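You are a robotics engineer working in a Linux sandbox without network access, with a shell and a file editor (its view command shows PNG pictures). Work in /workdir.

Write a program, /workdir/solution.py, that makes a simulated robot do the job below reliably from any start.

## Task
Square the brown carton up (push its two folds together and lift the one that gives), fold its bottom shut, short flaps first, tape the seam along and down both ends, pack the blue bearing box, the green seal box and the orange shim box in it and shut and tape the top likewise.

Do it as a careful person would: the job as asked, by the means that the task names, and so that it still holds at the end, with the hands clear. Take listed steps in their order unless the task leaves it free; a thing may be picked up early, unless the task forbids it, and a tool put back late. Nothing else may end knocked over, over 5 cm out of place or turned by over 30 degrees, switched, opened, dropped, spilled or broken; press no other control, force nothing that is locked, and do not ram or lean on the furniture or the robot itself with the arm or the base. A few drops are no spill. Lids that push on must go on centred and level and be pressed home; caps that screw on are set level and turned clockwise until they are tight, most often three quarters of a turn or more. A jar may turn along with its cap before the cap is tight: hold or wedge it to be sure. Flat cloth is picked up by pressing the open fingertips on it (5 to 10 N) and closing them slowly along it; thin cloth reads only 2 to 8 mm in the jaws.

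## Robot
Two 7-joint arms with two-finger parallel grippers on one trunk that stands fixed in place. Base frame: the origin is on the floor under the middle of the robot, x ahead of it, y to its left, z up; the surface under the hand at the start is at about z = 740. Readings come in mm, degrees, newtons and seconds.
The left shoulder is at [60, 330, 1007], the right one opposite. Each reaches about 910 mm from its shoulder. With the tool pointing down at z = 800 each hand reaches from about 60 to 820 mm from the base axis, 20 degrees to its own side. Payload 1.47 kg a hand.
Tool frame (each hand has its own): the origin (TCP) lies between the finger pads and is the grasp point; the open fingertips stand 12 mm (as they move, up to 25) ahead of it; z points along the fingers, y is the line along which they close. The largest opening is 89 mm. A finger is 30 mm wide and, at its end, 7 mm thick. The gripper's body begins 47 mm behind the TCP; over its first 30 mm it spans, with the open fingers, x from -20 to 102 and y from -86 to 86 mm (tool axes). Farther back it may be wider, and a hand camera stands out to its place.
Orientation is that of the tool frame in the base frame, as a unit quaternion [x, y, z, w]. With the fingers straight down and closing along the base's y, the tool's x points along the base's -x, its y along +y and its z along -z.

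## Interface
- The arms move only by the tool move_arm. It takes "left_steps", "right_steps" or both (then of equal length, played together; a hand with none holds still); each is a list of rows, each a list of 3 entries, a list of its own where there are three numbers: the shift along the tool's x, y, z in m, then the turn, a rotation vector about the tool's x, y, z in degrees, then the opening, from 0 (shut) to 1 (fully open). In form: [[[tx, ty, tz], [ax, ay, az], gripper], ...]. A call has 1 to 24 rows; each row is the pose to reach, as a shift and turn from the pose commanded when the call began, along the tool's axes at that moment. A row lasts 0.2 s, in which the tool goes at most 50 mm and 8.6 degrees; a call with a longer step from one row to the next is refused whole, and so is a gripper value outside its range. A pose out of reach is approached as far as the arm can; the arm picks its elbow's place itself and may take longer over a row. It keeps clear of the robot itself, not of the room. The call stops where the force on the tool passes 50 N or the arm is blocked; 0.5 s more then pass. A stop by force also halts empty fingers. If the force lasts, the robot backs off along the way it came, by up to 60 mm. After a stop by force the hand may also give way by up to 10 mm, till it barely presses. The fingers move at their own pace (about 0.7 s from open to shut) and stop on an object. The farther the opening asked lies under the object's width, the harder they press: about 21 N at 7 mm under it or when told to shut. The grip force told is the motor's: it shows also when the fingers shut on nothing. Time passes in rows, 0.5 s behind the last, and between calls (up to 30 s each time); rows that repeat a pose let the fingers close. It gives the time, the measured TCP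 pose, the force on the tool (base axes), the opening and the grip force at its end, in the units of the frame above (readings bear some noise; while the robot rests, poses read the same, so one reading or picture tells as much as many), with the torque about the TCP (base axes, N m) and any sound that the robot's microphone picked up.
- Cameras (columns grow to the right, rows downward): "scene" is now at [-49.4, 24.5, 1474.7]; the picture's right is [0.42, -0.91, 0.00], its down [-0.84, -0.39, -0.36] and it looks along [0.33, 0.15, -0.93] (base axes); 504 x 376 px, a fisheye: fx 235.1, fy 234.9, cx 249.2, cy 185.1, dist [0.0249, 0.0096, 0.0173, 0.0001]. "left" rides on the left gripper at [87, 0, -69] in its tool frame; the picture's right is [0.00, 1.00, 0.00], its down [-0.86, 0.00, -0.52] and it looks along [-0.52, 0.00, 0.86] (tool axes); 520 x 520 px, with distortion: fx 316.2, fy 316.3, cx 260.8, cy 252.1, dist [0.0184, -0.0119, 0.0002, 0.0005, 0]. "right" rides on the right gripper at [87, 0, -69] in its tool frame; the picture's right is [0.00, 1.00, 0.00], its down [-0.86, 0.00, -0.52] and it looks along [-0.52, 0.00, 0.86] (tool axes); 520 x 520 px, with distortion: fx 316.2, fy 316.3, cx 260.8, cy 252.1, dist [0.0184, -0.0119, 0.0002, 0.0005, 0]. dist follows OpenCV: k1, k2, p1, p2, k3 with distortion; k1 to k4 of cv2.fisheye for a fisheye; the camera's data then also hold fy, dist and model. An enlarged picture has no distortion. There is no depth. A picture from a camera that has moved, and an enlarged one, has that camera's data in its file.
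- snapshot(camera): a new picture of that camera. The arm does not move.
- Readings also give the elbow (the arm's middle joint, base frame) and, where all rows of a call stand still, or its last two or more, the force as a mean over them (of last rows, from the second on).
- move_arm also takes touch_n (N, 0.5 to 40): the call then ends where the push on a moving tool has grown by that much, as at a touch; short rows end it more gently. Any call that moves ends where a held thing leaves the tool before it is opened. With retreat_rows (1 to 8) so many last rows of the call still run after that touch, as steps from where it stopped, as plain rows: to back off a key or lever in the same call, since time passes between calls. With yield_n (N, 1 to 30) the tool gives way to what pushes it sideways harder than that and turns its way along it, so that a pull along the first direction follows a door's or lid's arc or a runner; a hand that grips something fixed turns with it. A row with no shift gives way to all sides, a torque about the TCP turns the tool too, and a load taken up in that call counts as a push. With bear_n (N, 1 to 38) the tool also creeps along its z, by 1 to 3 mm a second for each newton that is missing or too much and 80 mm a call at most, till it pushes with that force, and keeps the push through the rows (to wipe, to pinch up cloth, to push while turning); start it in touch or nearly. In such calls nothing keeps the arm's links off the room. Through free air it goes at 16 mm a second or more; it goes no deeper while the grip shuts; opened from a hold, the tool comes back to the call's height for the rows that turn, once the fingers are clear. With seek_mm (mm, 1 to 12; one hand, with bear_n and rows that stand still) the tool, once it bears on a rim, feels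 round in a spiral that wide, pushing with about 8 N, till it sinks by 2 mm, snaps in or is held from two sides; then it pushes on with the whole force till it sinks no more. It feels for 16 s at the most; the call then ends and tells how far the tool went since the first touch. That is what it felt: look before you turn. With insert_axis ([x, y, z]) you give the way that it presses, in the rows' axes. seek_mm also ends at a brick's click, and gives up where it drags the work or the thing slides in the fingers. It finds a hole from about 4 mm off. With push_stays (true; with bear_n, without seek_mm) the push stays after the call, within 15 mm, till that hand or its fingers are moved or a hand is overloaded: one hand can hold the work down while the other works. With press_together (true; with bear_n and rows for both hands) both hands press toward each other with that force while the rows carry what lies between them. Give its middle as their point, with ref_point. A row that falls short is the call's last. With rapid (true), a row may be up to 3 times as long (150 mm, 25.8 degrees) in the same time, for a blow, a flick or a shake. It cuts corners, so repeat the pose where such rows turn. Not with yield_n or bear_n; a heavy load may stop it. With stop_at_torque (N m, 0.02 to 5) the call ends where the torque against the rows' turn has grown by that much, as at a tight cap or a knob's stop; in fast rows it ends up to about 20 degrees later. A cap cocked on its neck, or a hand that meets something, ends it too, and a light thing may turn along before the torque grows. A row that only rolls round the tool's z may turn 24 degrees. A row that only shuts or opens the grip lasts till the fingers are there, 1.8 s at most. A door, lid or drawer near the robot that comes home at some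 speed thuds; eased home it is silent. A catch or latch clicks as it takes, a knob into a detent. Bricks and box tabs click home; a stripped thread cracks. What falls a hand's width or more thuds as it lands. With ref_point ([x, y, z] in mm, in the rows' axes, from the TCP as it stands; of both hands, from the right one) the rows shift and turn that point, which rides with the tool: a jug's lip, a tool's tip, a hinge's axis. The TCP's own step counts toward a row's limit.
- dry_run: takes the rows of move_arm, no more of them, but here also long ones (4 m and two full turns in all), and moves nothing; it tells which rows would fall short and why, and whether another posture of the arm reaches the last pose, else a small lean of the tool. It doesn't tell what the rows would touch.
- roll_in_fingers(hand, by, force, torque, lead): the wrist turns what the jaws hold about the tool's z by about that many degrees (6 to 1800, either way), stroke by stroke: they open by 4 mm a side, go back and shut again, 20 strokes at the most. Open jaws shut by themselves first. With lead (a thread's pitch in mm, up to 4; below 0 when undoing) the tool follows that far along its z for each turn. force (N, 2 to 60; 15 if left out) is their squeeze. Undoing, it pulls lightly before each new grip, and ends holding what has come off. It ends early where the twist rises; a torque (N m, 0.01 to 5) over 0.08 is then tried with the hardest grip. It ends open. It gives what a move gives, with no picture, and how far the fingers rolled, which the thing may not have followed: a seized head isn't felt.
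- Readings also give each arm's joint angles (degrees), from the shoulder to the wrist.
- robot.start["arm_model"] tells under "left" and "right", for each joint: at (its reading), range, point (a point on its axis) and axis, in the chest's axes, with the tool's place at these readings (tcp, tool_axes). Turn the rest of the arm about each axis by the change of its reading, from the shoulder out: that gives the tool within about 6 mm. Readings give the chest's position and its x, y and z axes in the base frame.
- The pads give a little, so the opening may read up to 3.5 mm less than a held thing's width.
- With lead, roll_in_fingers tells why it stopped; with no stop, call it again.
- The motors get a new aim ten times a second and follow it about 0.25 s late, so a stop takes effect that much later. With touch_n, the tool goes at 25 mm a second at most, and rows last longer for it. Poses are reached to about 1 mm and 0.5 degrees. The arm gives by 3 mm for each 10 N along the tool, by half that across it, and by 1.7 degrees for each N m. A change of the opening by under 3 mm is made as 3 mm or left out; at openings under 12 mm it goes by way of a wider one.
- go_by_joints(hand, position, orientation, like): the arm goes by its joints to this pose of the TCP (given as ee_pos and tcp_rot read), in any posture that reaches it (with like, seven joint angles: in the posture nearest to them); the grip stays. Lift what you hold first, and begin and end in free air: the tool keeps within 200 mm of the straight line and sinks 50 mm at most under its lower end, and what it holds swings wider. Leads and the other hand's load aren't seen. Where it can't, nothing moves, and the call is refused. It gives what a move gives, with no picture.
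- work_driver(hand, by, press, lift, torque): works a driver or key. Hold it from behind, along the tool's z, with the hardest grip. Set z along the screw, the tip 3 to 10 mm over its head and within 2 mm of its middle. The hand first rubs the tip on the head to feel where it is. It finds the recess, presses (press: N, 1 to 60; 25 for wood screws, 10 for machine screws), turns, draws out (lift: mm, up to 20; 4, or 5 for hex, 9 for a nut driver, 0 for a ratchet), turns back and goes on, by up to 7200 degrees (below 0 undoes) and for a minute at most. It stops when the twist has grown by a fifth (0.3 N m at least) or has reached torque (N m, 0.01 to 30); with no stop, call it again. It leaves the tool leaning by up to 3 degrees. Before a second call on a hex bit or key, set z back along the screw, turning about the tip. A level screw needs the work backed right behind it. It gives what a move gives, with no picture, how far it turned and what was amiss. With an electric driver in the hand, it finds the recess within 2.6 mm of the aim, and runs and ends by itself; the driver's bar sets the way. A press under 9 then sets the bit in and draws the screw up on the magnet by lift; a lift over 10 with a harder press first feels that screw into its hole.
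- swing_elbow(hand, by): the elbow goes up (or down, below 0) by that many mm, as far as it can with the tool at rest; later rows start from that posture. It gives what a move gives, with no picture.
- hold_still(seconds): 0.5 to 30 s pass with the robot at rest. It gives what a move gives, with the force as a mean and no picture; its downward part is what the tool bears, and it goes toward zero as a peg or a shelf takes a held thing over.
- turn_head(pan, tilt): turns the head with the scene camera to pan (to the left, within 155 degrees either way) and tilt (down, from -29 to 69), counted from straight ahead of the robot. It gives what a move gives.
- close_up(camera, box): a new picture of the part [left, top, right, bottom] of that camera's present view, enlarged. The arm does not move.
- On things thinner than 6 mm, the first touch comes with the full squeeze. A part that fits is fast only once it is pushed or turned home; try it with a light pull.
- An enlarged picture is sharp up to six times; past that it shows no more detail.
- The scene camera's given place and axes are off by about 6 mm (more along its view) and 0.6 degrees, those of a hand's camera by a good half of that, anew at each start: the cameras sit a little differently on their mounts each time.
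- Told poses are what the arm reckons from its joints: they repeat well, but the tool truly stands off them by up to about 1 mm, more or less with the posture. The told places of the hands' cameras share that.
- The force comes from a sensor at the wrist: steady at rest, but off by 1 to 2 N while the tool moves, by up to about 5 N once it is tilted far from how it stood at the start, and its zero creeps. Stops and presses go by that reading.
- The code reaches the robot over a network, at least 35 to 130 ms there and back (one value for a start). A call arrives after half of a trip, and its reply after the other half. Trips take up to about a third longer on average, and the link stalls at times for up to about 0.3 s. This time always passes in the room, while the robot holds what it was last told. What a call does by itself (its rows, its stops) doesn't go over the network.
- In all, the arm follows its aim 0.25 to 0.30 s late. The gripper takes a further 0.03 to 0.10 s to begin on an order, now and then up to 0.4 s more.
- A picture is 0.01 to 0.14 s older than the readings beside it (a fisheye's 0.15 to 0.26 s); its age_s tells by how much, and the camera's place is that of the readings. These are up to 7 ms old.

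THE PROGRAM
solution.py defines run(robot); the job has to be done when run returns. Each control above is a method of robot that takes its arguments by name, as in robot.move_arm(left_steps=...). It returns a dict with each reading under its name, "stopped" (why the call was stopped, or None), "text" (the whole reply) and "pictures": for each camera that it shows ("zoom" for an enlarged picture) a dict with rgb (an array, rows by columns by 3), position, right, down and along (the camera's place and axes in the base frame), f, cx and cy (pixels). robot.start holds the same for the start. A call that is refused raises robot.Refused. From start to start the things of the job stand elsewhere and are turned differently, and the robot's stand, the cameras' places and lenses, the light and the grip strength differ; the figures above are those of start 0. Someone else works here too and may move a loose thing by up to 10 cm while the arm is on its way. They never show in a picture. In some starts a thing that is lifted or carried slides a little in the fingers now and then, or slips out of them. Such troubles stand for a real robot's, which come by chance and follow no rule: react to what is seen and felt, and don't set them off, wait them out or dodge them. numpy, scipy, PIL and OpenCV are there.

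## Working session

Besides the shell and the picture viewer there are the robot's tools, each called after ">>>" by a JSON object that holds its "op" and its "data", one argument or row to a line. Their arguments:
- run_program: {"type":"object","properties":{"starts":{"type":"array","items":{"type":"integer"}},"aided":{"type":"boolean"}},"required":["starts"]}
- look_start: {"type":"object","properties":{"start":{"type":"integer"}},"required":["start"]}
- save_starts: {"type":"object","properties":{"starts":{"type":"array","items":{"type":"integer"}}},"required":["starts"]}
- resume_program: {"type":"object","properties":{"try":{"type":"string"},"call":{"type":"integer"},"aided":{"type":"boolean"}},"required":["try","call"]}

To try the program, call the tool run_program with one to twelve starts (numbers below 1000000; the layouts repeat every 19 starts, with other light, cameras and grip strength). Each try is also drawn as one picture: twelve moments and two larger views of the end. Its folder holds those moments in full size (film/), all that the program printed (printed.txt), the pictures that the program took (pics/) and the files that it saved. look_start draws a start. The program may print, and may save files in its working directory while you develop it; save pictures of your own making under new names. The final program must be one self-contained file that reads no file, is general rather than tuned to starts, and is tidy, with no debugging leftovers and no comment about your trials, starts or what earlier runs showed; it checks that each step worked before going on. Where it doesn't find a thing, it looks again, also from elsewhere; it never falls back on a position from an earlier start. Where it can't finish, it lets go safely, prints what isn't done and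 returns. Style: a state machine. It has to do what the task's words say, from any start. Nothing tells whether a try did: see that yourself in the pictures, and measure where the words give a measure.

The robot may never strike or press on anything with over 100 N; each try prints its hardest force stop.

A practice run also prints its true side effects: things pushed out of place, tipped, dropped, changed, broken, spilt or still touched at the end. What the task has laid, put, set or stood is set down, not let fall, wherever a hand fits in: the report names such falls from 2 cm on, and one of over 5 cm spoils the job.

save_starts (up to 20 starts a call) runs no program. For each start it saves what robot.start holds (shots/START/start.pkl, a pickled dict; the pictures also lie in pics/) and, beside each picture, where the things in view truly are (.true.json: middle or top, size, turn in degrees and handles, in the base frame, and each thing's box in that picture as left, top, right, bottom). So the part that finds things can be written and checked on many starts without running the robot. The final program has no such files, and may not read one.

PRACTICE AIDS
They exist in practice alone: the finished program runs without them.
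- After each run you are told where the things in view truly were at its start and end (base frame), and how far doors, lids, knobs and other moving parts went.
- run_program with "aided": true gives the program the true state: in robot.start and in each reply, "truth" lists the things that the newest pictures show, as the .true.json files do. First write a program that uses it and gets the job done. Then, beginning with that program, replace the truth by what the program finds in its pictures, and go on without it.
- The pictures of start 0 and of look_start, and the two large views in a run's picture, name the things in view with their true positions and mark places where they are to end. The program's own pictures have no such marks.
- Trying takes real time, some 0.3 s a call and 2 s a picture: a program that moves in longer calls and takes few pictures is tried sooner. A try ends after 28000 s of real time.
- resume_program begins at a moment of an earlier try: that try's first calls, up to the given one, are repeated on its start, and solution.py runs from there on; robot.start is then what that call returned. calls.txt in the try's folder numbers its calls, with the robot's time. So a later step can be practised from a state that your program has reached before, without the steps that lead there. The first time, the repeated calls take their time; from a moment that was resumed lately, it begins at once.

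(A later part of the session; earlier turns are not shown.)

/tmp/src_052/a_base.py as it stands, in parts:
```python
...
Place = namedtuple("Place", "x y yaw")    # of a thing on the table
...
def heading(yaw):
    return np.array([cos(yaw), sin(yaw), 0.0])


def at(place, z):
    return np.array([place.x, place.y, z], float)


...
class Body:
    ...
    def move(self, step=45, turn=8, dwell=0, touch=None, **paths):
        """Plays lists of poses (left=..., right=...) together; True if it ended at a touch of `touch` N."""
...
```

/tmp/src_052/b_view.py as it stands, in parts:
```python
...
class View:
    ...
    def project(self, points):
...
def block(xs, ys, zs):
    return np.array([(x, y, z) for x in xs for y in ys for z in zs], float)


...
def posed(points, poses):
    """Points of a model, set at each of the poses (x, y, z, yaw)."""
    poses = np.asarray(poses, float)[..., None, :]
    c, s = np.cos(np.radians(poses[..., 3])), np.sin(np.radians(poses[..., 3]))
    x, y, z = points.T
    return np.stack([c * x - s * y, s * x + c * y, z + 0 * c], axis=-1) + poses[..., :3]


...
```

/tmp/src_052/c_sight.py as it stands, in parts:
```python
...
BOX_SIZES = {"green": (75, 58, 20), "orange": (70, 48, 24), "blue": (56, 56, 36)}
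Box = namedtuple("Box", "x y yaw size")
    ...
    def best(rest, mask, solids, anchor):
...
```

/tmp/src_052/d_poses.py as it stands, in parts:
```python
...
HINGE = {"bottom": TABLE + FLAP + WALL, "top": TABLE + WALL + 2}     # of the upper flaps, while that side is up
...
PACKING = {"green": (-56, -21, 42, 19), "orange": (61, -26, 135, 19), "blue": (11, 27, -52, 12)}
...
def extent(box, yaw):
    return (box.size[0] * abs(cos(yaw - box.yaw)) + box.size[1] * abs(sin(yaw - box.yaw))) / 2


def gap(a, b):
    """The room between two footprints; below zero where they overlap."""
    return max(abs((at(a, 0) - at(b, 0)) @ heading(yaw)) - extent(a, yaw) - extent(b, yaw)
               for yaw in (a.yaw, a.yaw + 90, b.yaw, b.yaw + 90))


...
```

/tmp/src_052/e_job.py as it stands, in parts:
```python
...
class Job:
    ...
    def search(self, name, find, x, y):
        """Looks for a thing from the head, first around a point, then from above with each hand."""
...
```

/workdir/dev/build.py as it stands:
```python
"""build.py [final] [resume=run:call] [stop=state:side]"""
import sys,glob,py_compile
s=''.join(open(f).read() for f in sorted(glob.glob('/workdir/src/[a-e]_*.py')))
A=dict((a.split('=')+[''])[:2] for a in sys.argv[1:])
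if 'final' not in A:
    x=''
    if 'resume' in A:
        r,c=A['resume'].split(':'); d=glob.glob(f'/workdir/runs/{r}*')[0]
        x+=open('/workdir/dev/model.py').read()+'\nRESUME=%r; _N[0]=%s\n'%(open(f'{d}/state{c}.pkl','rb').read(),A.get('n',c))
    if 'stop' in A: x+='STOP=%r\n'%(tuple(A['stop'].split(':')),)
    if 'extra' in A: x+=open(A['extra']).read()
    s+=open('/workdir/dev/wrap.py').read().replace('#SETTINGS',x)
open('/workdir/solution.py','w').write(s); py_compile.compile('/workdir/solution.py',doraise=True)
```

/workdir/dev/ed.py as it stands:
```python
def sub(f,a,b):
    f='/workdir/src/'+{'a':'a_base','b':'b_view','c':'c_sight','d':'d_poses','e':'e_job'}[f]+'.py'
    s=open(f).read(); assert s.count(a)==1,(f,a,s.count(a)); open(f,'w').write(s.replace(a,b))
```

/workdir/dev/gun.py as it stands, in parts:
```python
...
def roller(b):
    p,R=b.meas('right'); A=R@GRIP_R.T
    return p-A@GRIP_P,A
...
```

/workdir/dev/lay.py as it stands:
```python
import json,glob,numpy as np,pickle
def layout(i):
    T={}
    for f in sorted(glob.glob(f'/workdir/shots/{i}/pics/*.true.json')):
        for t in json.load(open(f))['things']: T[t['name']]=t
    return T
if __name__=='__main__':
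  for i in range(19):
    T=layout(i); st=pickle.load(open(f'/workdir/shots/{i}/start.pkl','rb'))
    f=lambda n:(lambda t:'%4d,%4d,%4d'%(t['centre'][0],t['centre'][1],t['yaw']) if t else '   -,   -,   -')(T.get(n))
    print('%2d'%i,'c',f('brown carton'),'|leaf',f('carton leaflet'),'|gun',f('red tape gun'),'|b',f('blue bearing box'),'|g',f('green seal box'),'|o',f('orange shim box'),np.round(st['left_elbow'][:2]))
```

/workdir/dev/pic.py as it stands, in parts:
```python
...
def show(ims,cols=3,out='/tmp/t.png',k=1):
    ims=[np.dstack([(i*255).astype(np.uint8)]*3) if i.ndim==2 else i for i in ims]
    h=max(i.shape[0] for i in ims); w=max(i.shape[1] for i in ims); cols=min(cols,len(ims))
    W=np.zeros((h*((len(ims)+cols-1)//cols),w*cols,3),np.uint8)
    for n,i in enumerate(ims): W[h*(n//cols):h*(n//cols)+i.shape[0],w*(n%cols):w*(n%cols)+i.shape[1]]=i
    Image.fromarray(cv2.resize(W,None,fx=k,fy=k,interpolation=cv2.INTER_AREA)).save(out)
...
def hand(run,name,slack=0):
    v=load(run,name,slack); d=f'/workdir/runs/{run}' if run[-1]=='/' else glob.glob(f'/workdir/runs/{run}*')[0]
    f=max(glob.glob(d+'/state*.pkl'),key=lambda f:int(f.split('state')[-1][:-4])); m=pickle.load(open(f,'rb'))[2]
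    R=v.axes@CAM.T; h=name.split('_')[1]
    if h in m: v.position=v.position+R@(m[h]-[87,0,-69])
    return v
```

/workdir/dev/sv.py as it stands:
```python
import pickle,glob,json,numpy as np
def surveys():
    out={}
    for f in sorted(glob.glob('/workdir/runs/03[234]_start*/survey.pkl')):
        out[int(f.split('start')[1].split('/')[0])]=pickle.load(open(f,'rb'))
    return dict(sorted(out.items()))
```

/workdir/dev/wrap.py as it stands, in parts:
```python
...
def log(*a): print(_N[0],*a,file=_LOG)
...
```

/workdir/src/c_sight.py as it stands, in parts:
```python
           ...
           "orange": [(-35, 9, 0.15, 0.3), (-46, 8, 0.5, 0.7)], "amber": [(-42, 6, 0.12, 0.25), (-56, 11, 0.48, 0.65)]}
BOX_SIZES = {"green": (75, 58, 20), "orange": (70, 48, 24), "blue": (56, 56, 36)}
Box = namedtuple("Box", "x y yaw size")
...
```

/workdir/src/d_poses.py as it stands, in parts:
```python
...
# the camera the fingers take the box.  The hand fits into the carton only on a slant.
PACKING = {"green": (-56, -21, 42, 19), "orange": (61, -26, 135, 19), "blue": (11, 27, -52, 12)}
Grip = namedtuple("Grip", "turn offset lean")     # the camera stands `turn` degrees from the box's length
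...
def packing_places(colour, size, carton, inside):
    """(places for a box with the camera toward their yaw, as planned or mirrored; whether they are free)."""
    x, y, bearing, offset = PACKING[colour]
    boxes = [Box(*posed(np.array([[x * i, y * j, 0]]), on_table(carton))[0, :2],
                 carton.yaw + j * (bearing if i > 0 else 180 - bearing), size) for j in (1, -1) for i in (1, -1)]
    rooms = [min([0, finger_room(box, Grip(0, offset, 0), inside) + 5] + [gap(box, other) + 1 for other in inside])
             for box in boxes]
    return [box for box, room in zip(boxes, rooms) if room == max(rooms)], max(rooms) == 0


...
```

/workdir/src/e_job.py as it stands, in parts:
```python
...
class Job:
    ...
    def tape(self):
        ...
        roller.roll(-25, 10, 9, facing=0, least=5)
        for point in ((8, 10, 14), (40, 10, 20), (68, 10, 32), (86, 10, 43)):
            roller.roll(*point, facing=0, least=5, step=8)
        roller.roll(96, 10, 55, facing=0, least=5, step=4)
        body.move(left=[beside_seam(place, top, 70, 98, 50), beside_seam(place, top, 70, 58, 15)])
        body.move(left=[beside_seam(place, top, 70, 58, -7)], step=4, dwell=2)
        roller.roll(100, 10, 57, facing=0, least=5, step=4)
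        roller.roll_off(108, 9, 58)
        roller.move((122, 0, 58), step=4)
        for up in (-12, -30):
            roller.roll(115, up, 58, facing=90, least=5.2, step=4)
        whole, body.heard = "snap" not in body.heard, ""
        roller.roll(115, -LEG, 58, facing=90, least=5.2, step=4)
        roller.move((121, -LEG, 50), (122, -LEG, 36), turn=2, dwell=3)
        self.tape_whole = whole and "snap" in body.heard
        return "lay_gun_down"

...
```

```bash
cd /workdir && cat > /tmp/fe.py <<'E'
import re,glob,sys
for f in sorted(glob.glob(f'runs/{sys.argv[1]}_*/log.txt')):
    L=open(f).read().split('\n')
    for i,l in enumerate(L):
        if 'STATE tape' not in l: continue
        segs=[[]]
        for x in L[i+1:]:
            if 'STATE' in x or 'TROUBLE' in x: break
            if ' mo l' in x:
                if segs[-1]: segs.append([])
            m=re.search(r'mo r\((\S+)\) F\((\S+)\) w(\d+) q\S+(.*)',x)
            if m:
                F=eval(m[2]); h=m[4]
                segs[-1].append('%d/%d%s%s'%(round(F[0]*-.5+F[1]*.87),F[2]+4,'r'*h.count('rip'),'S'*h.count('snap'))+('!w'+m[3] if int(m[3])>23 else ''))
        print(f[9:16].strip('/l'),l.split()[3][:3],' '.join(segs[0][1:6]),'...',' '.join(segs[-1]) if len(segs)>2 else '', 'FAIL' if 'TROUBLE' in x else '')
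E
python3 /tmp/fe.py 052
```

```text
start13 bot -3/0 -4/0r -5/0 -6/0 -5/-1r ... 0/6 0/7 3/5 2/3 1/0 4/0 6/0r 6/0r 6/0r 5/-1S 
start13 top -4/0rrS -5/0 -5/-1rS -6/-1r -2/3r ... 0/7r 0/7 0/6 3/4 1/0 6/10 15/20 12/17!w26 14/15!w30 1/0 
start13 top -5/0r -6/0rS -6/-1rS -6/-2r -2/1r ... 0/6 0/8 2/8 3/3 1/0 3/0r 6/0r 6/0 7/0rrS 5/-1S 
start14 bot -4/1r -5/1 -6/1 -6/0r -7/0r ... 0/8 -1/8 4/6 1/4 0/1 2/1r 4/1 4/1r 5/1 6/1 6/1r 4/0S 
start14 top -4/1 -4/1r -6/1 -8/1rS -6/0rS ... 0/7 -1/8 4/6 2/4 0/0 2/1r 4/1 6/1r 6/1rrS 3/0S 
start15 bot -3/0 -4/0r -6/0 -6/-1r -6/-1r ... 1/7 0/7 4/3 1/0 4/0r 7/0r 7/1 7/0r 6/0S 
start15 top -3/1 -4/1r -6/1 -5/0r -5/0r ... 0/8 0/8 4/5 2/1 4/0r 7/0r 7/0r 7/1rS 4/0rS 
start18 bot -2/0 -3/0r -4/0 -4/0r -4/0r ... 1/7 3/8 4/4 1/0 5/1 6/0r 7/0 7/0r 7/1r 6/-1S 
start18 top -3/0r -4/1 -4/0r -6/-1r 1/0r ... 1/7 5/5 4/3 2/0 5/0 7/1r 7/0r 7/1rrS 5/0S 
start2 bot -3/0r -5/1 -4/0r -7/1 -4/0r ... 0/8 0/7 5/6 3/3 0/0 4/1 5/1r 6/1 6/1 6/1r 6/1 5/0S 
start2 top -1/1 -3/1 -4/1r -5/1rS -4/0rS ... 0/6 0/8 5/7 3/5 0/0 4/1 6/1r 6/1 7/1 6/1r 7/1!w24 6/1rS!w24 5/3S!w24 
start6 bot -4/0r -6/0 -6/-1r -7/-1r -2/2r ... 0/6 -1/6 -1/7 3/4 1/1 2/-1 5/0r 4/0 6/0 5/0r 4/0S 
start6 top -3/0 -4/0r -5/0 -6/-1r -7/-1r ... -1/6 -1/7 0/7 3/4 1/1 3/0r 5/0r 5/0 6/0 6/0r 6/0rS 4/0S 
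start7 bot -4/1r -5/1 -7/1 -7/0r -6/0r ... 0/7r -1/8 0/8 0/7 2/6 0/0 2/1 4/1r 5/0 6/1r 6/1 4/1S 
start7 top -4/1r -5/1rS -7/2 -6/0rS -7/0r ... 0/8 0/8 -1/8 4/5 1/1 7/8 5/1r 6/1r 6/1rrS 4/0S 
start8 bot -4/2 -5/3 -4/2r -4/1r -2/6r ... 0/9r 1/10 0/9 5/7 3/5 1/2 4/3 7/3r 7/3 6/3r 5/2S 
start8 top -4/3r -4/2r -4/2r 0/4r 2/2 ... 0/9 1/9 4/9 4/5 2/3 5/4r 7/3 6/3r 8/4rrS 5/3S 
```

```bash
cd /workdir && cat > /tmp/m.py <<'E'
import sys,re
exec(open('/workdir/dev/pic.py').read())
ims=[[],[]]
for d in sorted(glob.glob(f'/workdir/runs/{sys.argv[1]}_*'))[int(sys.argv[3]) if len(sys.argv)>3 else 0:][:6]:
    run=d.split('/')[-1]+'/'; L=open(d+'/log.txt').read().split('\n'); side=sys.argv[2]
    i=max(i for i,l in enumerate(L) if 'STATE check_tape '+side in l); l=next(x for x in L[i:] if ' see ' in x)
    pl=Place(*eval(re.search(r'-> \w+ (\(\S+\))',l)[1])); n=int(l.split()[0]); top=HINGE[side]+2
    calls=open(d+'/calls.txt').read()
    k=sum(1 for x in L[:L.index(l)+1] if ' see ' in x)
    pics=sorted(glob.glob(d+'/pics/*_left.png')); rs=set(int(p.split('/')[-1][:3]) for p in glob.glob(d+'/pics/*_right.png'))
    pairs=[int(p.split('/')[-1][:3]) for p in pics if int(p.split('/')[-1][:3])+1 in rs and int(p.split('/')[-1][:3])>0]
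    m=min(pairs,key=lambda p:abs(p-n)); print(run,n,m)
    for j,(name,e) in enumerate((('%03d_left'%m,-1),('%03d_right'%(m+1),1))):
        v=hand(run,name); ys=np.arange(-60,60,.5); zs=top-np.arange(-10,110,.5)
        P=posed(block([e*114],ys,zs),(pl.x,pl.y,0,pl.yaw)); px=v.project(P).reshape(len(ys),len(zs),2).transpose(1,0,2)
        im=cv2.remap(v.rgb,px.astype(np.float32),None,cv2.INTER_LINEAR).astype(float); im=np.clip(im*110/np.median(im),0,255).astype(np.uint8).copy()
        for q in range(0,101,10): cv2.line(im,(0,20+2*q),(20 if q%50 else 40,20+2*q),(0,255,0),1)
        ims[j].append(im)
show(ims[0]+ims[1],len(ims[0]),k=1.1)
E
python3 /tmp/m.py 052 top
```

```text
052_start13/ 484 474
052_start14/ 364 345
052_start15/ 367 350
052_start18/ 394 376
052_start2/ 397 377
052_start6/ 358 339
```

View /tmp/t.png

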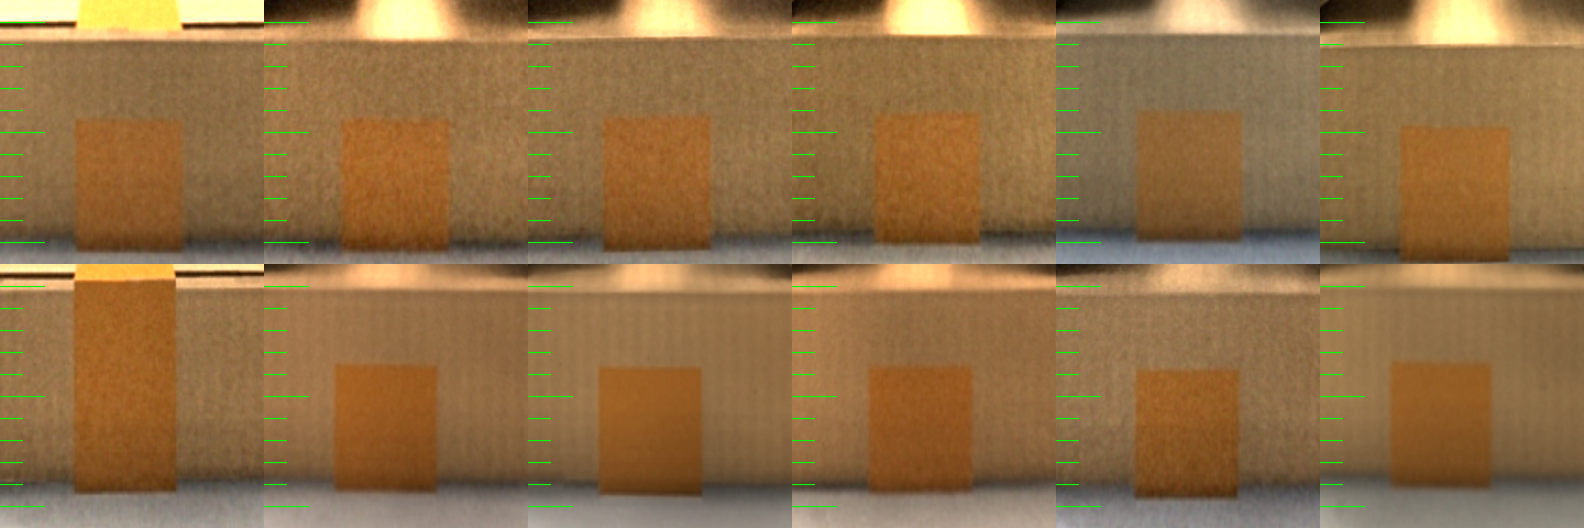

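```bash
cd /workdir && sed -i 's/m=min(pairs,key=lambda p:abs(p-n)); print(run,n,m)/m=pairs[-1] if side=="top" else min(pairs,key=lambda p:abs(p-n-10)); print(run,n,m)/' /tmp/m.py && python3 /tmp/m.py 052 top
```

```text
052_start13/ 484 537
052_start14/ 364 411
052_start15/ 367 413
052_start18/ 394 442
052_start2/ 397 448
052_start6/ 358 406
```

View /tmp/t.png

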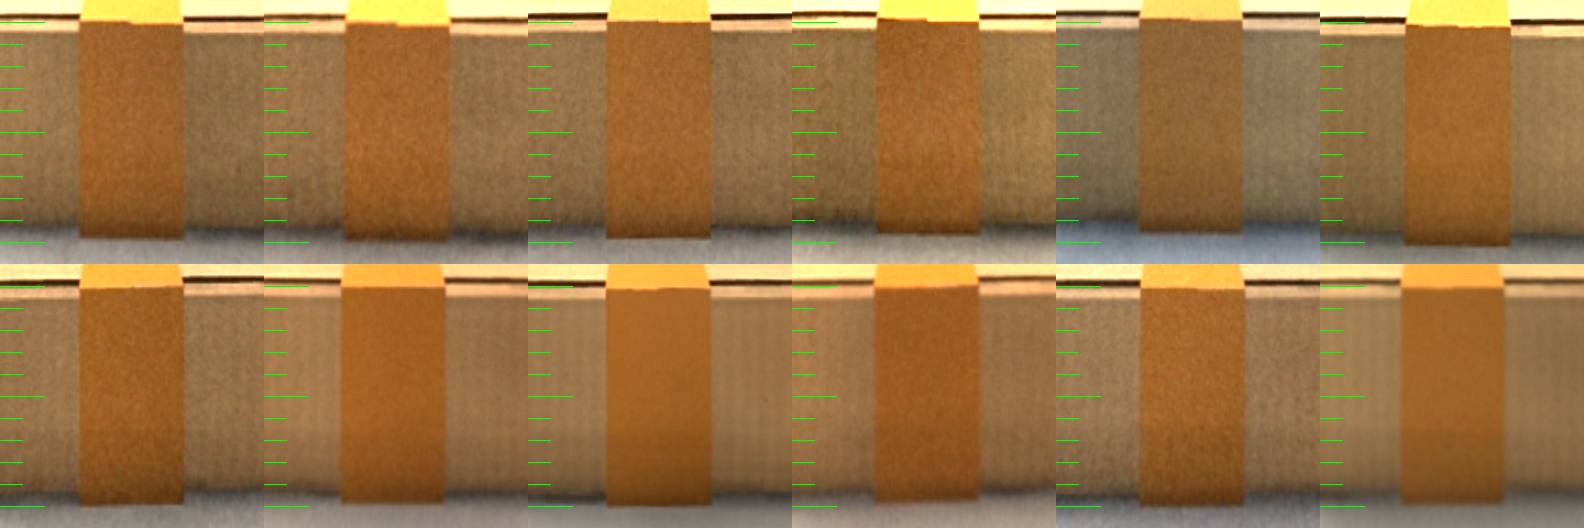

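```bash
cd /workdir && grep -n "balls" -A22 dev/fake.py | head -70; ls /tmp/*.py | head -80; grep -n "STATE pack" -A16 runs/052_start14/log.txt | cut -c1-150 | sed -n 1,60p
```

```text
7:def balls(arm,q,g):
8-    p,R,pts,ax=arm.forward(q); B=[]
9-    for a,b,r,n in((pts[1],pts[2],55,6),(pts[2],pts[3],52,2),(pts[3],pts[4],48,8),(pts[4],pts[6],48,3),(pts[6],p-R[:,2]*90,42,3)):
10-        B+=[(*(a+(b-a)*f),r) for f in np.linspace(0,1,n)]
11-    B=[(*b[:3],b[3]+(8 if 6<=i<=9 else 0)) for i,b in enumerate(B)]
12-    w=45+40*g
13-    for l,r in(((0,w-10,-49),12),((0,10-w,-49),12),((0,28,-66),24),((0,-28,-66),24),((86,0,-78),20),((55,0,-85),18),((-36,0,-100),20),((0,g*44+4,0),12),((0,-g*44-4,0),12)):
14-        B.append((*(p+R@np.array(l,float)),r))
15-    return np.array(B)
16:def gunballs(p,R):
17-    L=[((x,0,4),14) for x in np.linspace(-19,100,6)]+[((-78+33*cos(k),27+33*sin(k),10),26) for k in range(0,360,45)]+[((-183,-33,25),24),((-150,-20,22),24)]
18-    return np.array([(*(p+R@(np.array(l,float)*[1,SG,1])),r) for l,r in L])
19-SG=1
20-def swiv(arm,q):
21-    P=arm.forward(q)[2]; d=unit(P[4]-P[1]); e=P[3]-P[1]; e=unit(e-d*(e@d)); u=unit(UP-d*d[2])
22-    return math.degrees(math.atan2(np.cross(u,e)@d,u@e))
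23-class Fake:
24-    class Refused(Exception): pass
25-    def __init__(s,i,T):
26-        s.start=pickle.load(open(f'/workdir/shots/{i}/start.pkl','rb')); s.arms={h:Arm(s.start,h) for h in HANDS}
27-        s.q={h:np.array(s.start[h+'_joint angles'],float) for h in HANDS}; s.g=dict.fromkeys(HANDS,1.)
28-        s.cmd={h:s.arms[h].forward(s.q[h])[:2] for h in HANDS}; s.leaf=T.get('carton leaflet'); s.log={}; s.state=''; s.clock=0; s.calls=0; s.gun=False; s.trace=False
29-    def reply(s,text=''):
30-        r=dict(stopped=None,text=text,heard='rip snap'); s.calls+=1
31-        for h in HANDS:
32-            p,R=s.cmd[h]; r.update({h+'_ee_pos':p,h+'_tcp_rot':Rotation.from_matrix(R).as_quat(),h+'_joint angles':s.q[h],h+'_width':s.g[h]*88.9,h+'_wrist_force':[0,5 if h=='left' else -5,10]})
33-        if s.trace: print(s.state,s.cmd['left'][0].round(),s.q['left'].round(),s.cmd['right'][0].round(),s.q['right'].round(),s.now)
34-        return r
35-    def note(s):
36:        B={h:balls(s.arms[h],s.q[h],s.g[h]) for h in HANDS}; m={}
37-        m['links']=(np.linalg.norm(B['left'][:19,None,:3]-B['right'][None,:,:3],axis=2)-B['left'][:19,None,3]-B['right'][None,:,3]).min()
38:        if s.gun: B['right']=np.vstack([B['right'],gunballs(*s.cmd['right'])])
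39-        for h in HANDS:
40-            a=s.arms[h]; mg=np.minimum(s.q[h]-a.low,a.high-s.q[h]); m['lim'+h[0]]=mg.min()
41-        m['wall']=425-s.arms['left'].elbow_out(s.q['left'])
42-        A=np.vstack([B['left'][3:],B['right'][3:]]); m['mast']=(np.hypot(A[:,0]+97,A[:,1])-A[:,3]).min()-48
43-        m['arms']=(np.linalg.norm(B['left'][:,None,:3]-B['right'][None,:,:3],axis=2)-B['left'][:,None,3]-B['right'][None,:,3]).min()
44-        if s.leaf:
45-            P=posed(block(np.arange(-210,211,15),[-96],np.arange(0,266,19))@np.array([[1,0,0],[0,1,0],[0,.5,1]]),(*s.leaf['centre'][:2],740,s.leaf['yaw']))
46-            m['leaf']=(np.linalg.norm(A[:,None,:3]-P[None],axis=2)-A[:,None,3]).min()
47-        L=s.log.setdefault(s.state,{}); s.now={k:round(v) for k,v in m.items() if v<60}
48-        for k,v in m.items(): L[k]=min(L.get(k,999),v)
49-    def move_arm(s,touch_n=None,**k):
50-        base=dict(s.cmd); text=''
51-        for i in range(len(next(iter(k.values())))):
52-            for name,rows in k.items():
53-                h=name[:-6]; d,r,g=rows[i]; p=base[h][0]+base[h][1]@np.array(d)*1000; R=base[h][1]@Rotation.from_rotvec(r,degrees=True).as_matrix()
54-                for ps in subdivide([Pose(*s.cmd[h],0)],[[Pose(p,R,0)]],16,3)[0]:
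55-                    q=s.arms[h].solve(ps,s.q[h],25)
56-                    if q is None: print('  IK fail',s.state,h,p.round(),s.q[h].round()); return s.reply('out of reach')
57-                    s.q[h]=q
58-                s.cmd[h]=(p,R); s.g[h]=g
59-            s.note(); s.clock+=.2
60-        s.clock+=.6
/tmp/all.py
/tmp/c.py
/tmp/e.py
/tmp/ed2.py
/tmp/f.py
/tmp/fe.py
/tmp/g.py
/tmp/g2.py
/tmp/g3.py
/tmp/h.py
/tmp/h2.py
/tmp/j.py
/tmp/k.py
/tmp/k2.py
/tmp/k3.py
/tmp/m.py
/tmp/p.py
/tmp/r.py
/tmp/x1.py
/tmp/x_drop.py
214:207 STATE pack top 412.2
215-208     mo l(494,183,938) F(0,1,0) w89 q(15,-2,-5,127,24,55,86) r(495,-243,938) F(1,0,0) w89 q(38,-5,-35,128,21,56,82)   
216-210   see (495,-30,-90) -> pack (495,-28,-89) 0.67 0.52 0.30 C(496,-30,790) -90/90 bB90 fB90 lB89 lW89 rB89
217-211     mo l(495,183,984) F(0,0,0) w89 q(15,-6,-5,123,22,61,90) r(496,-243,984) F(1,0,0) w89 q(37,-8,-34,124,17,62,86)   
218-212     mo l(455,-28,999) F(1,0,0) w89 q(31,-2,18,122,-34,44,71) r(431,-400,1150) F(0,0,0) w89 q(44,-25,-40,104,-16,96,5)   
219-213   find green None  (598,271,750,84,0)
220-213   find orange None  (511,342,752,180,0)
221-213   find blue None  (411,273,758,81,0)
222-214     mo l(605,285,986) F(0,1,0) w89 q(8,14,-3,96,1,70,87)   
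223-215     mo l(603,285,890) F(0,0,0) w89 q(8,19,-3,106,1,56,87)   
224-216   find green (599,270,84) (75, 58, 20) (598,271,750,84,0)
225-217     mo l(600,289,812) F(0,0,1) w69 q(8,25,-4,111,2,44,87)   
226-218     mo l(600,289,767) F(0,0,0) w69 q(8,30,-3,112,2,38,87)   
227-219     mo l(600,289,767) F(0,0,1) w58 q(8,30,-3,112,2,38,87)   
228-220     mo l(560,192,965) F(0,0,0) w58 q(12,10,4,105,-1,65,54)   
229-221     mo l(486,13,965) F(0,0,0) w58 q(20,13,18,102,-4,66,-8)   
230-222     mo l(487,13,866) F(0,0,0) w57 q(20,19,17,110,-7,52,-6)   
--
234:225 STATE pack top 449.3
235-226     go l(492,186,938) F(0,0,0) w66 q(7,-3,3,128,25,54,87)   
236-227     mo l(492,184,937) F(-1,0,0) w88 q(7,-3,3,128,25,54,87) r(498,-242,938) F(0,0,0) w89 q(38,-4,-35,127,21,57,81)   
237-229   see (495,-28,-89) -> pack (496,-29,-89) 0.67 0.52 0.30 C(497,-31,790) -90/90 bB90 fB90 lB89 lW89 rB89
238-230     mo l(491,185,985) F(0,0,0) w88 q(7,-6,3,124,23,61,90) r(498,-241,985) F(0,1,0) w89 q(37,-7,-34,122,18,63,85)   
239-231     mo l(456,-29,1000) F(1,0,0) w88 q(23,-2,26,122,-33,44,70) r(431,-401,1149) F(1,1,0) w89 q(44,-25,-41,104,-16,96,5)   
240-232   find green (473,27,133) (75, 58, 20) (474,27,757,-47,0)
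241-232   find orange None  (511,342,752,180,0)
242-232   find blue None  (411,273,758,81,0)
243-233     mo l(527,344,984) F(0,0,1) w88 q(6,-1,-8,115,0,66,0)   
244-234     mo l(528,342,890) F(0,0,0) w88 q(6,5,-8,124,1,51,-2)   
245-235   find orange (510,340,1) (70, 48, 24) (511,342,752,180,0)
246-236     mo l(528,340,817) F(0,0,0) w60 q(6,13,-7,128,2,40,-2)   
247-237     mo l(528,340,773) F(0,0,0) w60 q(8,19,-9,129,5,33,-4)   
248-238     mo l(528,340,773) F(0,0,0) w48 q(8,19,-8,129,5,33,-4)   
249-239     mo l(484,-77,964) F(0,0,-1) w48 q(36,24,10,87,-4,70,92)   
250-240     mo l(483,-77,866) F(0,0,0) w48 q(36,28,9,96,-5,56,93)   
--
254:243 STATE pack top 488.6
255-244     mo l(490,185,938) F(0,0,0) w89 q(16,-4,-5,129,24,53,88) r(501,-242,938) F(0,0,0) w89 q(38,-3,-35,126,22,57,80)   
256-246   see (496,-29,-89) -> pack (496,-29,-89) 0.66 0.52 0.29 C(497,-31,790) -90/90 bB90 fB90 lB89 lW89 rB89
257-247     mo l(490,184,986) F(0,1,0) w89 q(16,-7,-5,124,22,61,91) r(500,-242,985) F(1,0,0) w89 q(38,-6,-34,122,18,64,85)   
258-248     mo l(457,-30,1000) F(1,0,0) w89 q(31,-2,18,121,-33,44,70) r(429,-401,1149) F(1,0,0) w89 q(45,-26,-40,104,-16,95,5)   
259-249   find green (473,27,134) (75, 58, 20) (474,27,757,-47,0)
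260-249   find orange (474,-91,47) (70, 48, 24) (471,-89,759,-134,0)
261-249   find blue None  (411,273,758,81,0)
262-250     go l(426,267,985) F(0,0,0) w89 q(10,-20,0,134,0,66,-1)   
263-251     mo l(427,267,890) F(0,0,1) w89 q(10,-12,0,144,0,49,-1)   
264-252   find blue (409,273,81) (56, 56, 36) (411,273,758,81,0)
265-253     mo l(421,271,828) F(0,0,0) w67 q(10,-6,0,149,0,37,0)   
266-254     mo l(421,271,783) F(0,0,0) w67 q(10,2,0,150,0,28,0)   
267-255     mo l(421,271,783) F(0,0,0) w56 q(10,2,0,150,0,28,0)   
268-256     mo l(454,158,965) F(0,0,-3) w56 q(20,-7,4,125,1,62,-32)   
269-257     mo l(513,-47,964) F(0,1,-3) w56 q(27,25,16,86,-7,71,-97)   
270-258     mo l(514,-47,871) F(0,0,-3) w56 q(27,29,15,94,-9,58,-96)   
--
274:261 STATE pack top 526.0
275-262     go l(492,185,938) F(0,0,0) w64 q(11,-3,0,128,25,54,87)   
276-263     mo l(491,183,938) F(0,0,0) w89 q(11,-4,0,128,25,54,87) r(500,-242,937) F(0,0,0) w89 q(38,-3,-35,126,22,57,80)   
277-265   see (496,-29,-89) -> pack (496,-30,-89) 0.69 0.54 0.30 C(498,-32,790) -90/90 bB90 fB90 lB89 lW89 rB89
278-266     mo l(491,184,984) F(-1,0,-1) w89 q(11,-7,0,124,23,61,90) r(500,-242,985) F(0,0,0) w89 q(38,-7,-34,122,18,64,84)   
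279-267     mo l(457,-30,1000) F(1,0,0) w89 q(27,-2,22,121,-33,44,70) r(430,-400,1151) F(1,0,0) w89 q(45,-25,-40,104,-16,96,5)   
```

```bash
cd /workdir && cat > /tmp/opt.py <<'E'
exec(open('/workdir/dev/pic.py').read())
from scipy.optimize import differential_evolution
def parts(c,x,y,b,o):
    size=BOX_SIZES[c]; box=Box(x,y,b,size); w=size[1]+8; g=w/88.9; W=45+40*g; u=heading(b); v=heading(b+90); m=at(box,0)+u*o
    wall=min(min(110-abs(p[0]),75-abs(p[1]))-r for p,r in [(m+v*(W-10)*s,12) for s in(1,-1)]+[(m+u*86,20),(m+u*55,18),(m-u*36,20)]+[(m+v*28*s,24) for s in(1,-1)])
    bw=min(110-abs(x)-extent(box,0),75-abs(y)-extent(box,90))
    F=[Box(*(m+v*s*(w/2+4))[:2],b,(30,8)) for s in(1,-1)]
    return box,F,wall,bw
def rep(P):
    out={};done=[]
    for c,p in P.items():
        box,F,wall,bw=parts(c,*p)
        out[c]=(wall,bw,min([gap(box,d) for d in done],default=99),min([gap(f,d)-(3 if d.size[2]>30 else 0) for f in F for d in done],default=99)); done.append(box)
    return out
pr=lambda P:print({c:np.round(v).astype(int).tolist() for c,v in P.items()},{c:np.round(v,1).tolist() for c,v in rep(P).items()})
pr(PACKING); pr({c:PACKING[c] for c in('blue','green','orange')})
def mk(z): return {'blue':(*z[0:3],12),'green':(*z[3:6],19),'orange':(*z[6:9],19)}
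base=rep(PACKING)
def cost(z):
    P=mk(z); r=rep(P); bx=Box(*z[0:3],BOX_SIZES['blue'])
    v=[x for c in r for x in (r[c][0]-base[c][0]+8,r[c][1]+2,r[c][2]+1,r[c][3])]+[55-abs(z[0])-extent(bx,0)+8]
    return np.log(np.sum(np.exp(-np.array(v))))
for bb in((-70,-30),(-150,-110)):
  for og in(0,1):
    R=differential_evolution(cost,[(-20,20),(10,40),bb,(-70,-35),(-35,0),(25,65),(35,75),(-35,0),(115,155)] if og==0 else [(-20,20),(10,40),bb,(-70,-35),(-35,0),(25,65),(35,75),(0,35),(-155,-115)],maxiter=60,popsize=12,seed=1,tol=1e-3)
    print(round(-R.fun,1),end=' '); pr(mk(R.x))
E
timeout 550 python3 /tmp/opt.py
```

```text
{'green': [-56, -21, 42, 19], 'orange': [61, -26, 135, 19], 'blue': [11, 27, -52, 12]} {'green': [5.7, 6.7, 99.0, 99.0], 'orange': [6.8, 7.3, 20.3, 21.3], 'blue': [4.8, 8.7, 6.9, 2.9]}
{'blue': [11, 27, -52, 12], 'green': [-56, -21, 42, 19], 'orange': [61, -26, 135, 19]} {'blue': [4.8, 8.7, 99.0, 99.0], 'green': [5.7, 6.7, 14.9, 15.0], 'orange': [6.8, 7.3, 6.9, 4.6]}
7.1 {'blue': [6, 28, -52, 12], 'green': [-55, -17, 38, 19], 'orange': [61, -26, 135, 19]} {'blue': [5.5, 7.8, 99.0, 99.0], 'green': [7.0, 7.9, 9.6, 10.1], 'orange': [7.3, 6.8, 11.4, 9.4]}
2.4 {'blue': [-17, 34, -54, 12], 'green': [-61, -26, 44, 19], 'orange': [65, 2, -149, 19]} {'blue': [1.6, 2.3, 99.0, 99.0], 'green': [4.0, 2.2, 3.4, 10.2], 'orange': [3.1, 2.7, 19.0, 4.1]}
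6.9 {'blue': [6, 28, -128, 12], 'green': [-55, -21, 42, 19], 'orange': [61, -26, 135, 19]} {'blue': [5.5, 7.7, 99.0, 99.0], 'green': [6.2, 7.3, 8.3, 13.7], 'orange': [7.4, 7.1, 11.1, 9.1]}
3.0 {'blue': [-15, 33, -126, 12], 'green': [-60, -25, 47, 19], 'orange': [65, 3, -149, 19]} {'blue': [2.4, 2.8, 99.0, 99.0], 'green': [3.1, 2.7, 4.7, 5.1], 'orange': [4.2, 3.1, 18.5, 4.9]}
```

```bash
cd /workdir && cat > /tmp/e1.py <<'E'
exec(open('dev/ed.py').read())
sub('e','''        roller.move((122, 0, 58), step=4)
        for up in (-12, -30):''','''        roller.move((129, 3, 58), (127, -8, 58), step=4)
        for up in (-9, -30):''')
sub('d','PACKING = {"green": (-56, -21, 42, 19), "orange": (61, -26, 135, 19), "blue": (11, 27, -52, 12)}','PACKING = {"blue": (6, 28, -52, 12), "green": (-55, -18, 39, 19), "orange": (61, -26, 135, 19)}')
sub('d','''    """(places for a box with the camera toward their yaw, as planned or mirrored; whether they are free)."""''','''    """(a box's planned place, or else the best of its mirror images; whether they are free).

    The camera stands toward a place's yaw.
    """''')
sub('d','''    return [box for box, room in zip(boxes, rooms) if room == max(rooms)], max(rooms) == 0''','''    best = [box for box, room in zip(boxes, rooms) if room == max(rooms)]
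    return best[:1] if rooms[0] == 0 else best, max(rooms) == 0''')
sub('c','BOX_SIZES = {"green": (75, 58, 20), "orange": (70, 48, 24), "blue": (56, 56, 36)}','BOX_SIZES = {"blue": (56, 56, 36), "green": (75, 58, 20), "orange": (70, 48, 24)}')
E
python3 /tmp/e1.py && python3 dev/build.py
```

```text
(no output)
```

>>> {"op": "run_program", "data": {
  "starts": [38,39,41,42,43,47,48,49,50,54,55,51],
  "aided": true
}}

```text
start 38: the program ran to its end; ended at 846 s after 398 calls; force stops 0; side effects: none; picture: runs/053_start38/film.png
truly, at the start (base frame, mm): brown carton middle [600.0, -51.0, 742.0], turned -120.0 degrees; blue bearing box middle [419.0, 307.0, 758.0], turned -114.0 degrees; brown carton inside top [564.0, -30.0, 818.0], turned -120.0 degrees; green seal box middle [444.0, 88.0, 750.0], turned 119.0 degrees; orange shim box middle [585.0, 159.0, 752.0], turned -59.0 degrees; brown carton back bottom flap middle [451.0, -137.0, 751.0], turned to 0.0 degrees (shut 90.0, open 0.0); brown carton right bottom flap middle [437.0, -170.0, 744.0], turned to -0.0 degrees (shut 90.0, open 0.0); brown carton back wall middle [526.0, -181.0, 751.0], turned to 178.0 degrees (shut 90.0, open 0.0); brown carton back top flap middle [600.0, -224.0, 751.0], turned to 0.0 degrees (shut 90.0, open 0.0); brown carton front bottom flap middle [526.0, -8.0, 742.0], turned to 0.0 degrees (shut 90.0, open 0.0); brown carton left bottom flap middle [546.0, 21.0, 748.0], turned to 0.0 degrees (shut 90.0, open 0.0); brown carton left wall middle [618.0, -20.0, 748.0], turned to 2.0 degrees (shut 90.0, open 0.0); brown carton front top flap middle [675.0, -94.0, 742.0], turned to 0.0 degrees (shut 90.0, open 0.0); brown carton left top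 flap middle [689.0, -61.0, 748.0], turned to 0.0 degrees (shut 90.0, open 0.0); red tape gun middle [505.0, -498.0, 769.0], turned 15.0 degrees
truly, at the end (base frame, mm): brown carton middle [566.0, 9.0, 790.0], turned -59.0 degrees; blue bearing box middle [526.0, -18.0, 763.0], turned -110.0 degrees; brown carton inside top [500.0, -30.0, 748.0], turned -59.0 degrees; green seal box middle [457.0, 8.0, 757.0], turned -19.0 degrees; orange shim box middle [509.0, -95.0, 759.0], turned -103.0 degrees; brown carton left top flap middle [463.0, 32.0, 833.0], turned to 91.5 degrees (shut 90.0, open 0.0); brown carton left wall middle [443.0, 65.0, 790.0], turned to 89.4 degrees (shut 90.0, open 0.0); brown carton front top flap middle [533.0, -10.0, 838.0], turned to 90.3 degrees (shut 90.0, open 0.0); red tape gun middle [505.0, -498.0, 769.0], turned 14.0 degrees; brown carton back top flap middle [468.0, -51.0, 838.0], turned to 90.2 degrees (shut 90.0, open 0.0); brown carton left bottom flap middle [463.0, 32.0, 745.0], turned to 89.7 degrees (shut 90.0, open 0.0)
truly, parts that move: brown carton back bottom flap turns from 90 (shut) to 0 (open) degrees: 0 at the start, 0 to 90.4 on the way, 90 at the end; brown carton right bottom flap turns from 90 (shut) to 0 (open) degrees: -0 at the start, -0 to 149.3 on the way, 89.7 at the end; brown carton back wall turns from 90 (shut) to 0 (open) degrees: 178 at the start, 45.4 to 178 on the way, 90.6 at the end; brown carton back top flap turns from 90 (shut) to 0 (open) degrees: 0 at the start, 0 to 90.3 on the way, 90.2 at the end; brown carton front bottom flap turns from 90 (shut) to 0 (open) degrees: 0 at the start, 0 to 90.4 on the way, 90 at the end; brown carton left bottom flap turns from 90 (shut) to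 0 (open) degrees: 0 at the start, 0 to 150.8 on the way, 89.7 at the end; brown carton left wall turns from 90 (shut) to 0 (open) degrees: 2 at the start, 2 to 134.6 on the way, 89.4 at the end; brown carton front top flap turns from 90 (shut) to 0 (open) degrees: 0 at the start, -0.2 to 90.4 on the way, 90.3 at the end
Done: the carton is packed and taped.

start 39: the program ran to its end; ended at 770 s after 365 calls; force stops 0; side effects: none; picture: runs/053_start39/film.png
truly, at the start (base frame, mm): brown carton middle [505.0, 18.0, 742.0], turned -107.0 degrees; blue bearing box middle [410.0, 292.0, 758.0], turned 84.0 degrees; brown carton inside top [465.0, 31.0, 818.0], turned -107.0 degrees; green seal box middle [500.0, 332.0, 750.0], turned -115.0 degrees; orange shim box middle [577.0, 206.0, 752.0], turned 119.0 degrees; brown carton back bottom flap middle [379.0, -100.0, 751.0], turned to 0.0 degrees (shut 90.0, open 0.0); brown carton back wall middle [462.0, -125.0, 751.0], turned to 178.0 degrees (shut 90.0, open 0.0); brown carton front bottom flap middle [423.0, 43.0, 742.0], turned to 0.0 degrees (shut 90.0, open 0.0); brown carton left bottom flap middle [436.0, 76.0, 748.0], turned to 0.0 degrees (shut 90.0, open 0.0); brown carton back top flap middle [544.0, -150.0, 751.0], turned to 0.0 degrees (shut 90.0, open 0.0); brown carton left wall middle [515.0, 52.0, 748.0], turned to 2.0 degrees (shut 90.0, open 0.0); brown carton front top flap middle [588.0, -7.0, 742.0], turned to 0.0 degrees (shut 90.0, open 0.0); brown carton left top flap middle [594.0, 28.0, 748.0], turned to 0.0 degrees (shut 90.0, open 0.0); red tape gun middle [583.0, -304.0, 769.0], turned 20.0 degrees
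truly, at the end (base frame, mm): brown carton middle [566.0, 7.0, 790.0], turned -59.0 degrees; blue bearing box middle [524.0, -21.0, 763.0], turned -20.0 degrees; brown carton inside top [500.0, -32.0, 748.0], turned -59.0 degrees; green seal box middle [456.0, 5.0, 757.0], turned 161.0 degrees; orange shim box middle [508.0, -98.0, 759.0], turned 77.0 degrees; brown carton left top flap middle [463.0, 31.0, 833.0], turned to 91.4 degrees (shut 90.0, open 0.0); brown carton left wall middle [443.0, 64.0, 790.0], turned to 89.6 degrees (shut 90.0, open 0.0); brown carton front top flap middle [533.0, -12.0, 838.0], turned to 90.3 degrees (shut 90.0, open 0.0); brown carton back top flap middle [467.0, -52.0, 838.0], turned to 90.1 degrees (shut 90.0, open 0.0); brown carton left bottom flap middle [463.0, 31.0, 745.0], turned to 89.7 degrees (shut 90.0, open 0.0); red tape gun middle [583.0, -303.0, 769.0], turned 20.0 degrees
truly, parts that move: brown carton back bottom flap turns from 90 (shut) to 0 (open) degrees: 0 at the start, 0 to 90.4 on the way, 90 at the end; brown carton back wall turns from 90 (shut) to 0 (open) degrees: 178 at the start, 45.3 to 178 on the way, 90.4 at the end; brown carton front bottom flap turns from 90 (shut) to 0 (open) degrees: 0 at the start, 0 to 90.4 on the way, 90 at the end; brown carton left bottom flap turns from 90 (shut) to 0 (open) degrees: 0 at the start, 0 to 149.2 on the way, 89.7 at the end; brown carton back top flap turns from 90 (shut) to 0 (open) degrees: 0 at the start, 0 to 90.3 on the way, 90.1 at the end; brown carton left wall turns from 90 (shut) to 0 (open) degrees: 2 at the start, 2 to 134.7 on the way, 89.6 at the end; brown carton front top flap turns from 90 (shut) to 0 (open) degrees: 0 at the start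, 0 to 90.4 on the way, 90.3 at the end; brown carton left top flap turns from 90 (shut) to 0 (open) degrees: 0 at the start, 0 to 150.6 on the way, 91.4 at the end
Done: the carton is packed and taped.

start 41: the program ran to its end; ended at 771 s after 365 calls; force stops 0; side effects: none; picture: runs/053_start41/film.png
truly, at the start (base frame, mm): brown carton middle [564.0, 4.0, 742.0], turned -98.0 degrees; blue bearing box middle [443.0, 229.0, 758.0], turned -41.0 degrees; brown carton inside top [523.0, 10.0, 818.0], turned -98.0 degrees; green seal box middle [569.0, 328.0, 750.0], turned -156.0 degrees; orange shim box middle [713.0, 203.0, 752.0], turned -141.0 degrees; brown carton back bottom flap middle [459.0, -133.0, 751.0], turned to 0.0 degrees (shut 90.0, open 0.0); brown carton front bottom flap middle [479.0, 16.0, 742.0], turned to 0.0 degrees (shut 90.0, open 0.0); brown carton back wall middle [545.0, -144.0, 751.0], turned to 178.0 degrees (shut 90.0, open 0.0); brown carton left bottom flap middle [487.0, 50.0, 748.0], turned to 0.0 degrees (shut 90.0, open 0.0); brown carton left wall middle [569.0, 39.0, 748.0], turned to 2.0 degrees (shut 90.0, open 0.0); brown carton back top flap middle [630.0, -156.0, 751.0], turned to 0.0 degrees (shut 90.0, open 0.0); brown carton front top flap middle [650.0, -7.0, 742.0], turned to 0.0 degrees (shut 90.0, open 0.0); brown carton left top flap middle [651.0, 28.0, 748.0], turned to 0.0 degrees (shut 90.0, open 0.0); red tape gun middle [512.0, -388.0, 769.0], turned 34.0 degrees
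truly, at the end (base frame, mm): brown carton middle [566.0, 8.0, 790.0], turned -59.0 degrees; blue bearing box middle [527.0, -18.0, 763.0], turned -22.0 degrees; brown carton inside top [500.0, -31.0, 748.0], turned -59.0 degrees; green seal box middle [453.0, 7.0, 757.0], turned 161.0 degrees; orange shim box middle [508.0, -95.0, 759.0], turned -105.0 degrees; brown carton left top flap middle [463.0, 32.0, 833.0], turned to 91.5 degrees (shut 90.0, open 0.0); brown carton left wall middle [443.0, 65.0, 790.0], turned to 89.7 degrees (shut 90.0, open 0.0); brown carton front top flap middle [533.0, -11.0, 838.0], turned to 90.3 degrees (shut 90.0, open 0.0); red tape gun middle [511.0, -387.0, 769.0], turned 33.0 degrees; brown carton back top flap middle [467.0, -51.0, 838.0], turned to 90.1 degrees (shut 90.0, open 0.0); brown carton left bottom flap middle [463.0, 32.0, 745.0], turned to 89.7 degrees (shut 90.0, open 0.0)
truly, parts that move: brown carton back bottom flap turns from 90 (shut) to 0 (open) degrees: 0 at the start, 0 to 90.4 on the way, 90 at the end; brown carton front bottom flap turns from 90 (shut) to 0 (open) degrees: 0 at the start, 0 to 90.4 on the way, 90 at the end; brown carton back wall turns from 90 (shut) to 0 (open) degrees: 178 at the start, 45.7 to 178 on the way, 90.3 at the end; brown carton left bottom flap turns from 90 (shut) to 0 (open) degrees: 0 at the start, 0 to 150 on the way, 89.7 at the end; brown carton left wall turns from 90 (shut) to 0 (open) degrees: 2 at the start, 2 to 134.3 on the way, 89.7 at the end; brown carton back top flap turns from 90 (shut) to 0 (open) degrees: 0 at the start, 0 to 90.3 on the way, 90.1 at the end; brown carton front top flap turns from 90 (shut) to 0 (open) degrees: 0 at the start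, -0.4 to 90.4 on the way, 90.3 at the end; brown carton left top flap turns from 90 (shut) to 0 (open) degrees: 0 at the start, 0 to 150.8 on the way, 91.5 at the end
Done: the carton is packed and taped.

start 42: the program ran to its end; ended at 408 s after 213 calls; force stops 0; side effects: none; picture: runs/053_start42/film.png
truly, at the start (base frame, mm): brown carton middle [544.0, 38.0, 742.0], turned -91.0 degrees; blue bearing box middle [386.0, 246.0, 758.0], turned -25.0 degrees; brown carton inside top [502.0, 39.0, 818.0], turned -91.0 degrees; green seal box middle [575.0, 293.0, 750.0], turned 99.0 degrees; orange shim box middle [679.0, 225.0, 752.0], turned -179.0 degrees; brown carton back bottom flap middle [454.0, -110.0, 751.0], turned to 0.0 degrees (shut 90.0, open 0.0); brown carton front bottom flap middle [458.0, 40.0, 742.0], turned to 0.0 degrees (shut 90.0, open 0.0); brown carton back wall middle [541.0, -112.0, 751.0], turned to 178.0 degrees (shut 90.0, open 0.0); brown carton left bottom flap middle [462.0, 75.0, 748.0], turned to 0.0 degrees (shut 90.0, open 0.0); brown carton left wall middle [545.0, 73.0, 748.0], turned to 2.0 degrees (shut 90.0, open 0.0); brown carton back top flap middle [627.0, -114.0, 751.0], turned to 0.0 degrees (shut 90.0, open 0.0); brown carton front top flap middle [630.0, 36.0, 742.0], turned to 0.0 degrees (shut 90.0, open 0.0); brown carton left top flap middle [627.0, 71.0, 748.0], turned to 0.0 degrees (shut 90.0, open 0.0); red tape gun middle [542.0, -341.0, 769.0], turned 6.0 degrees
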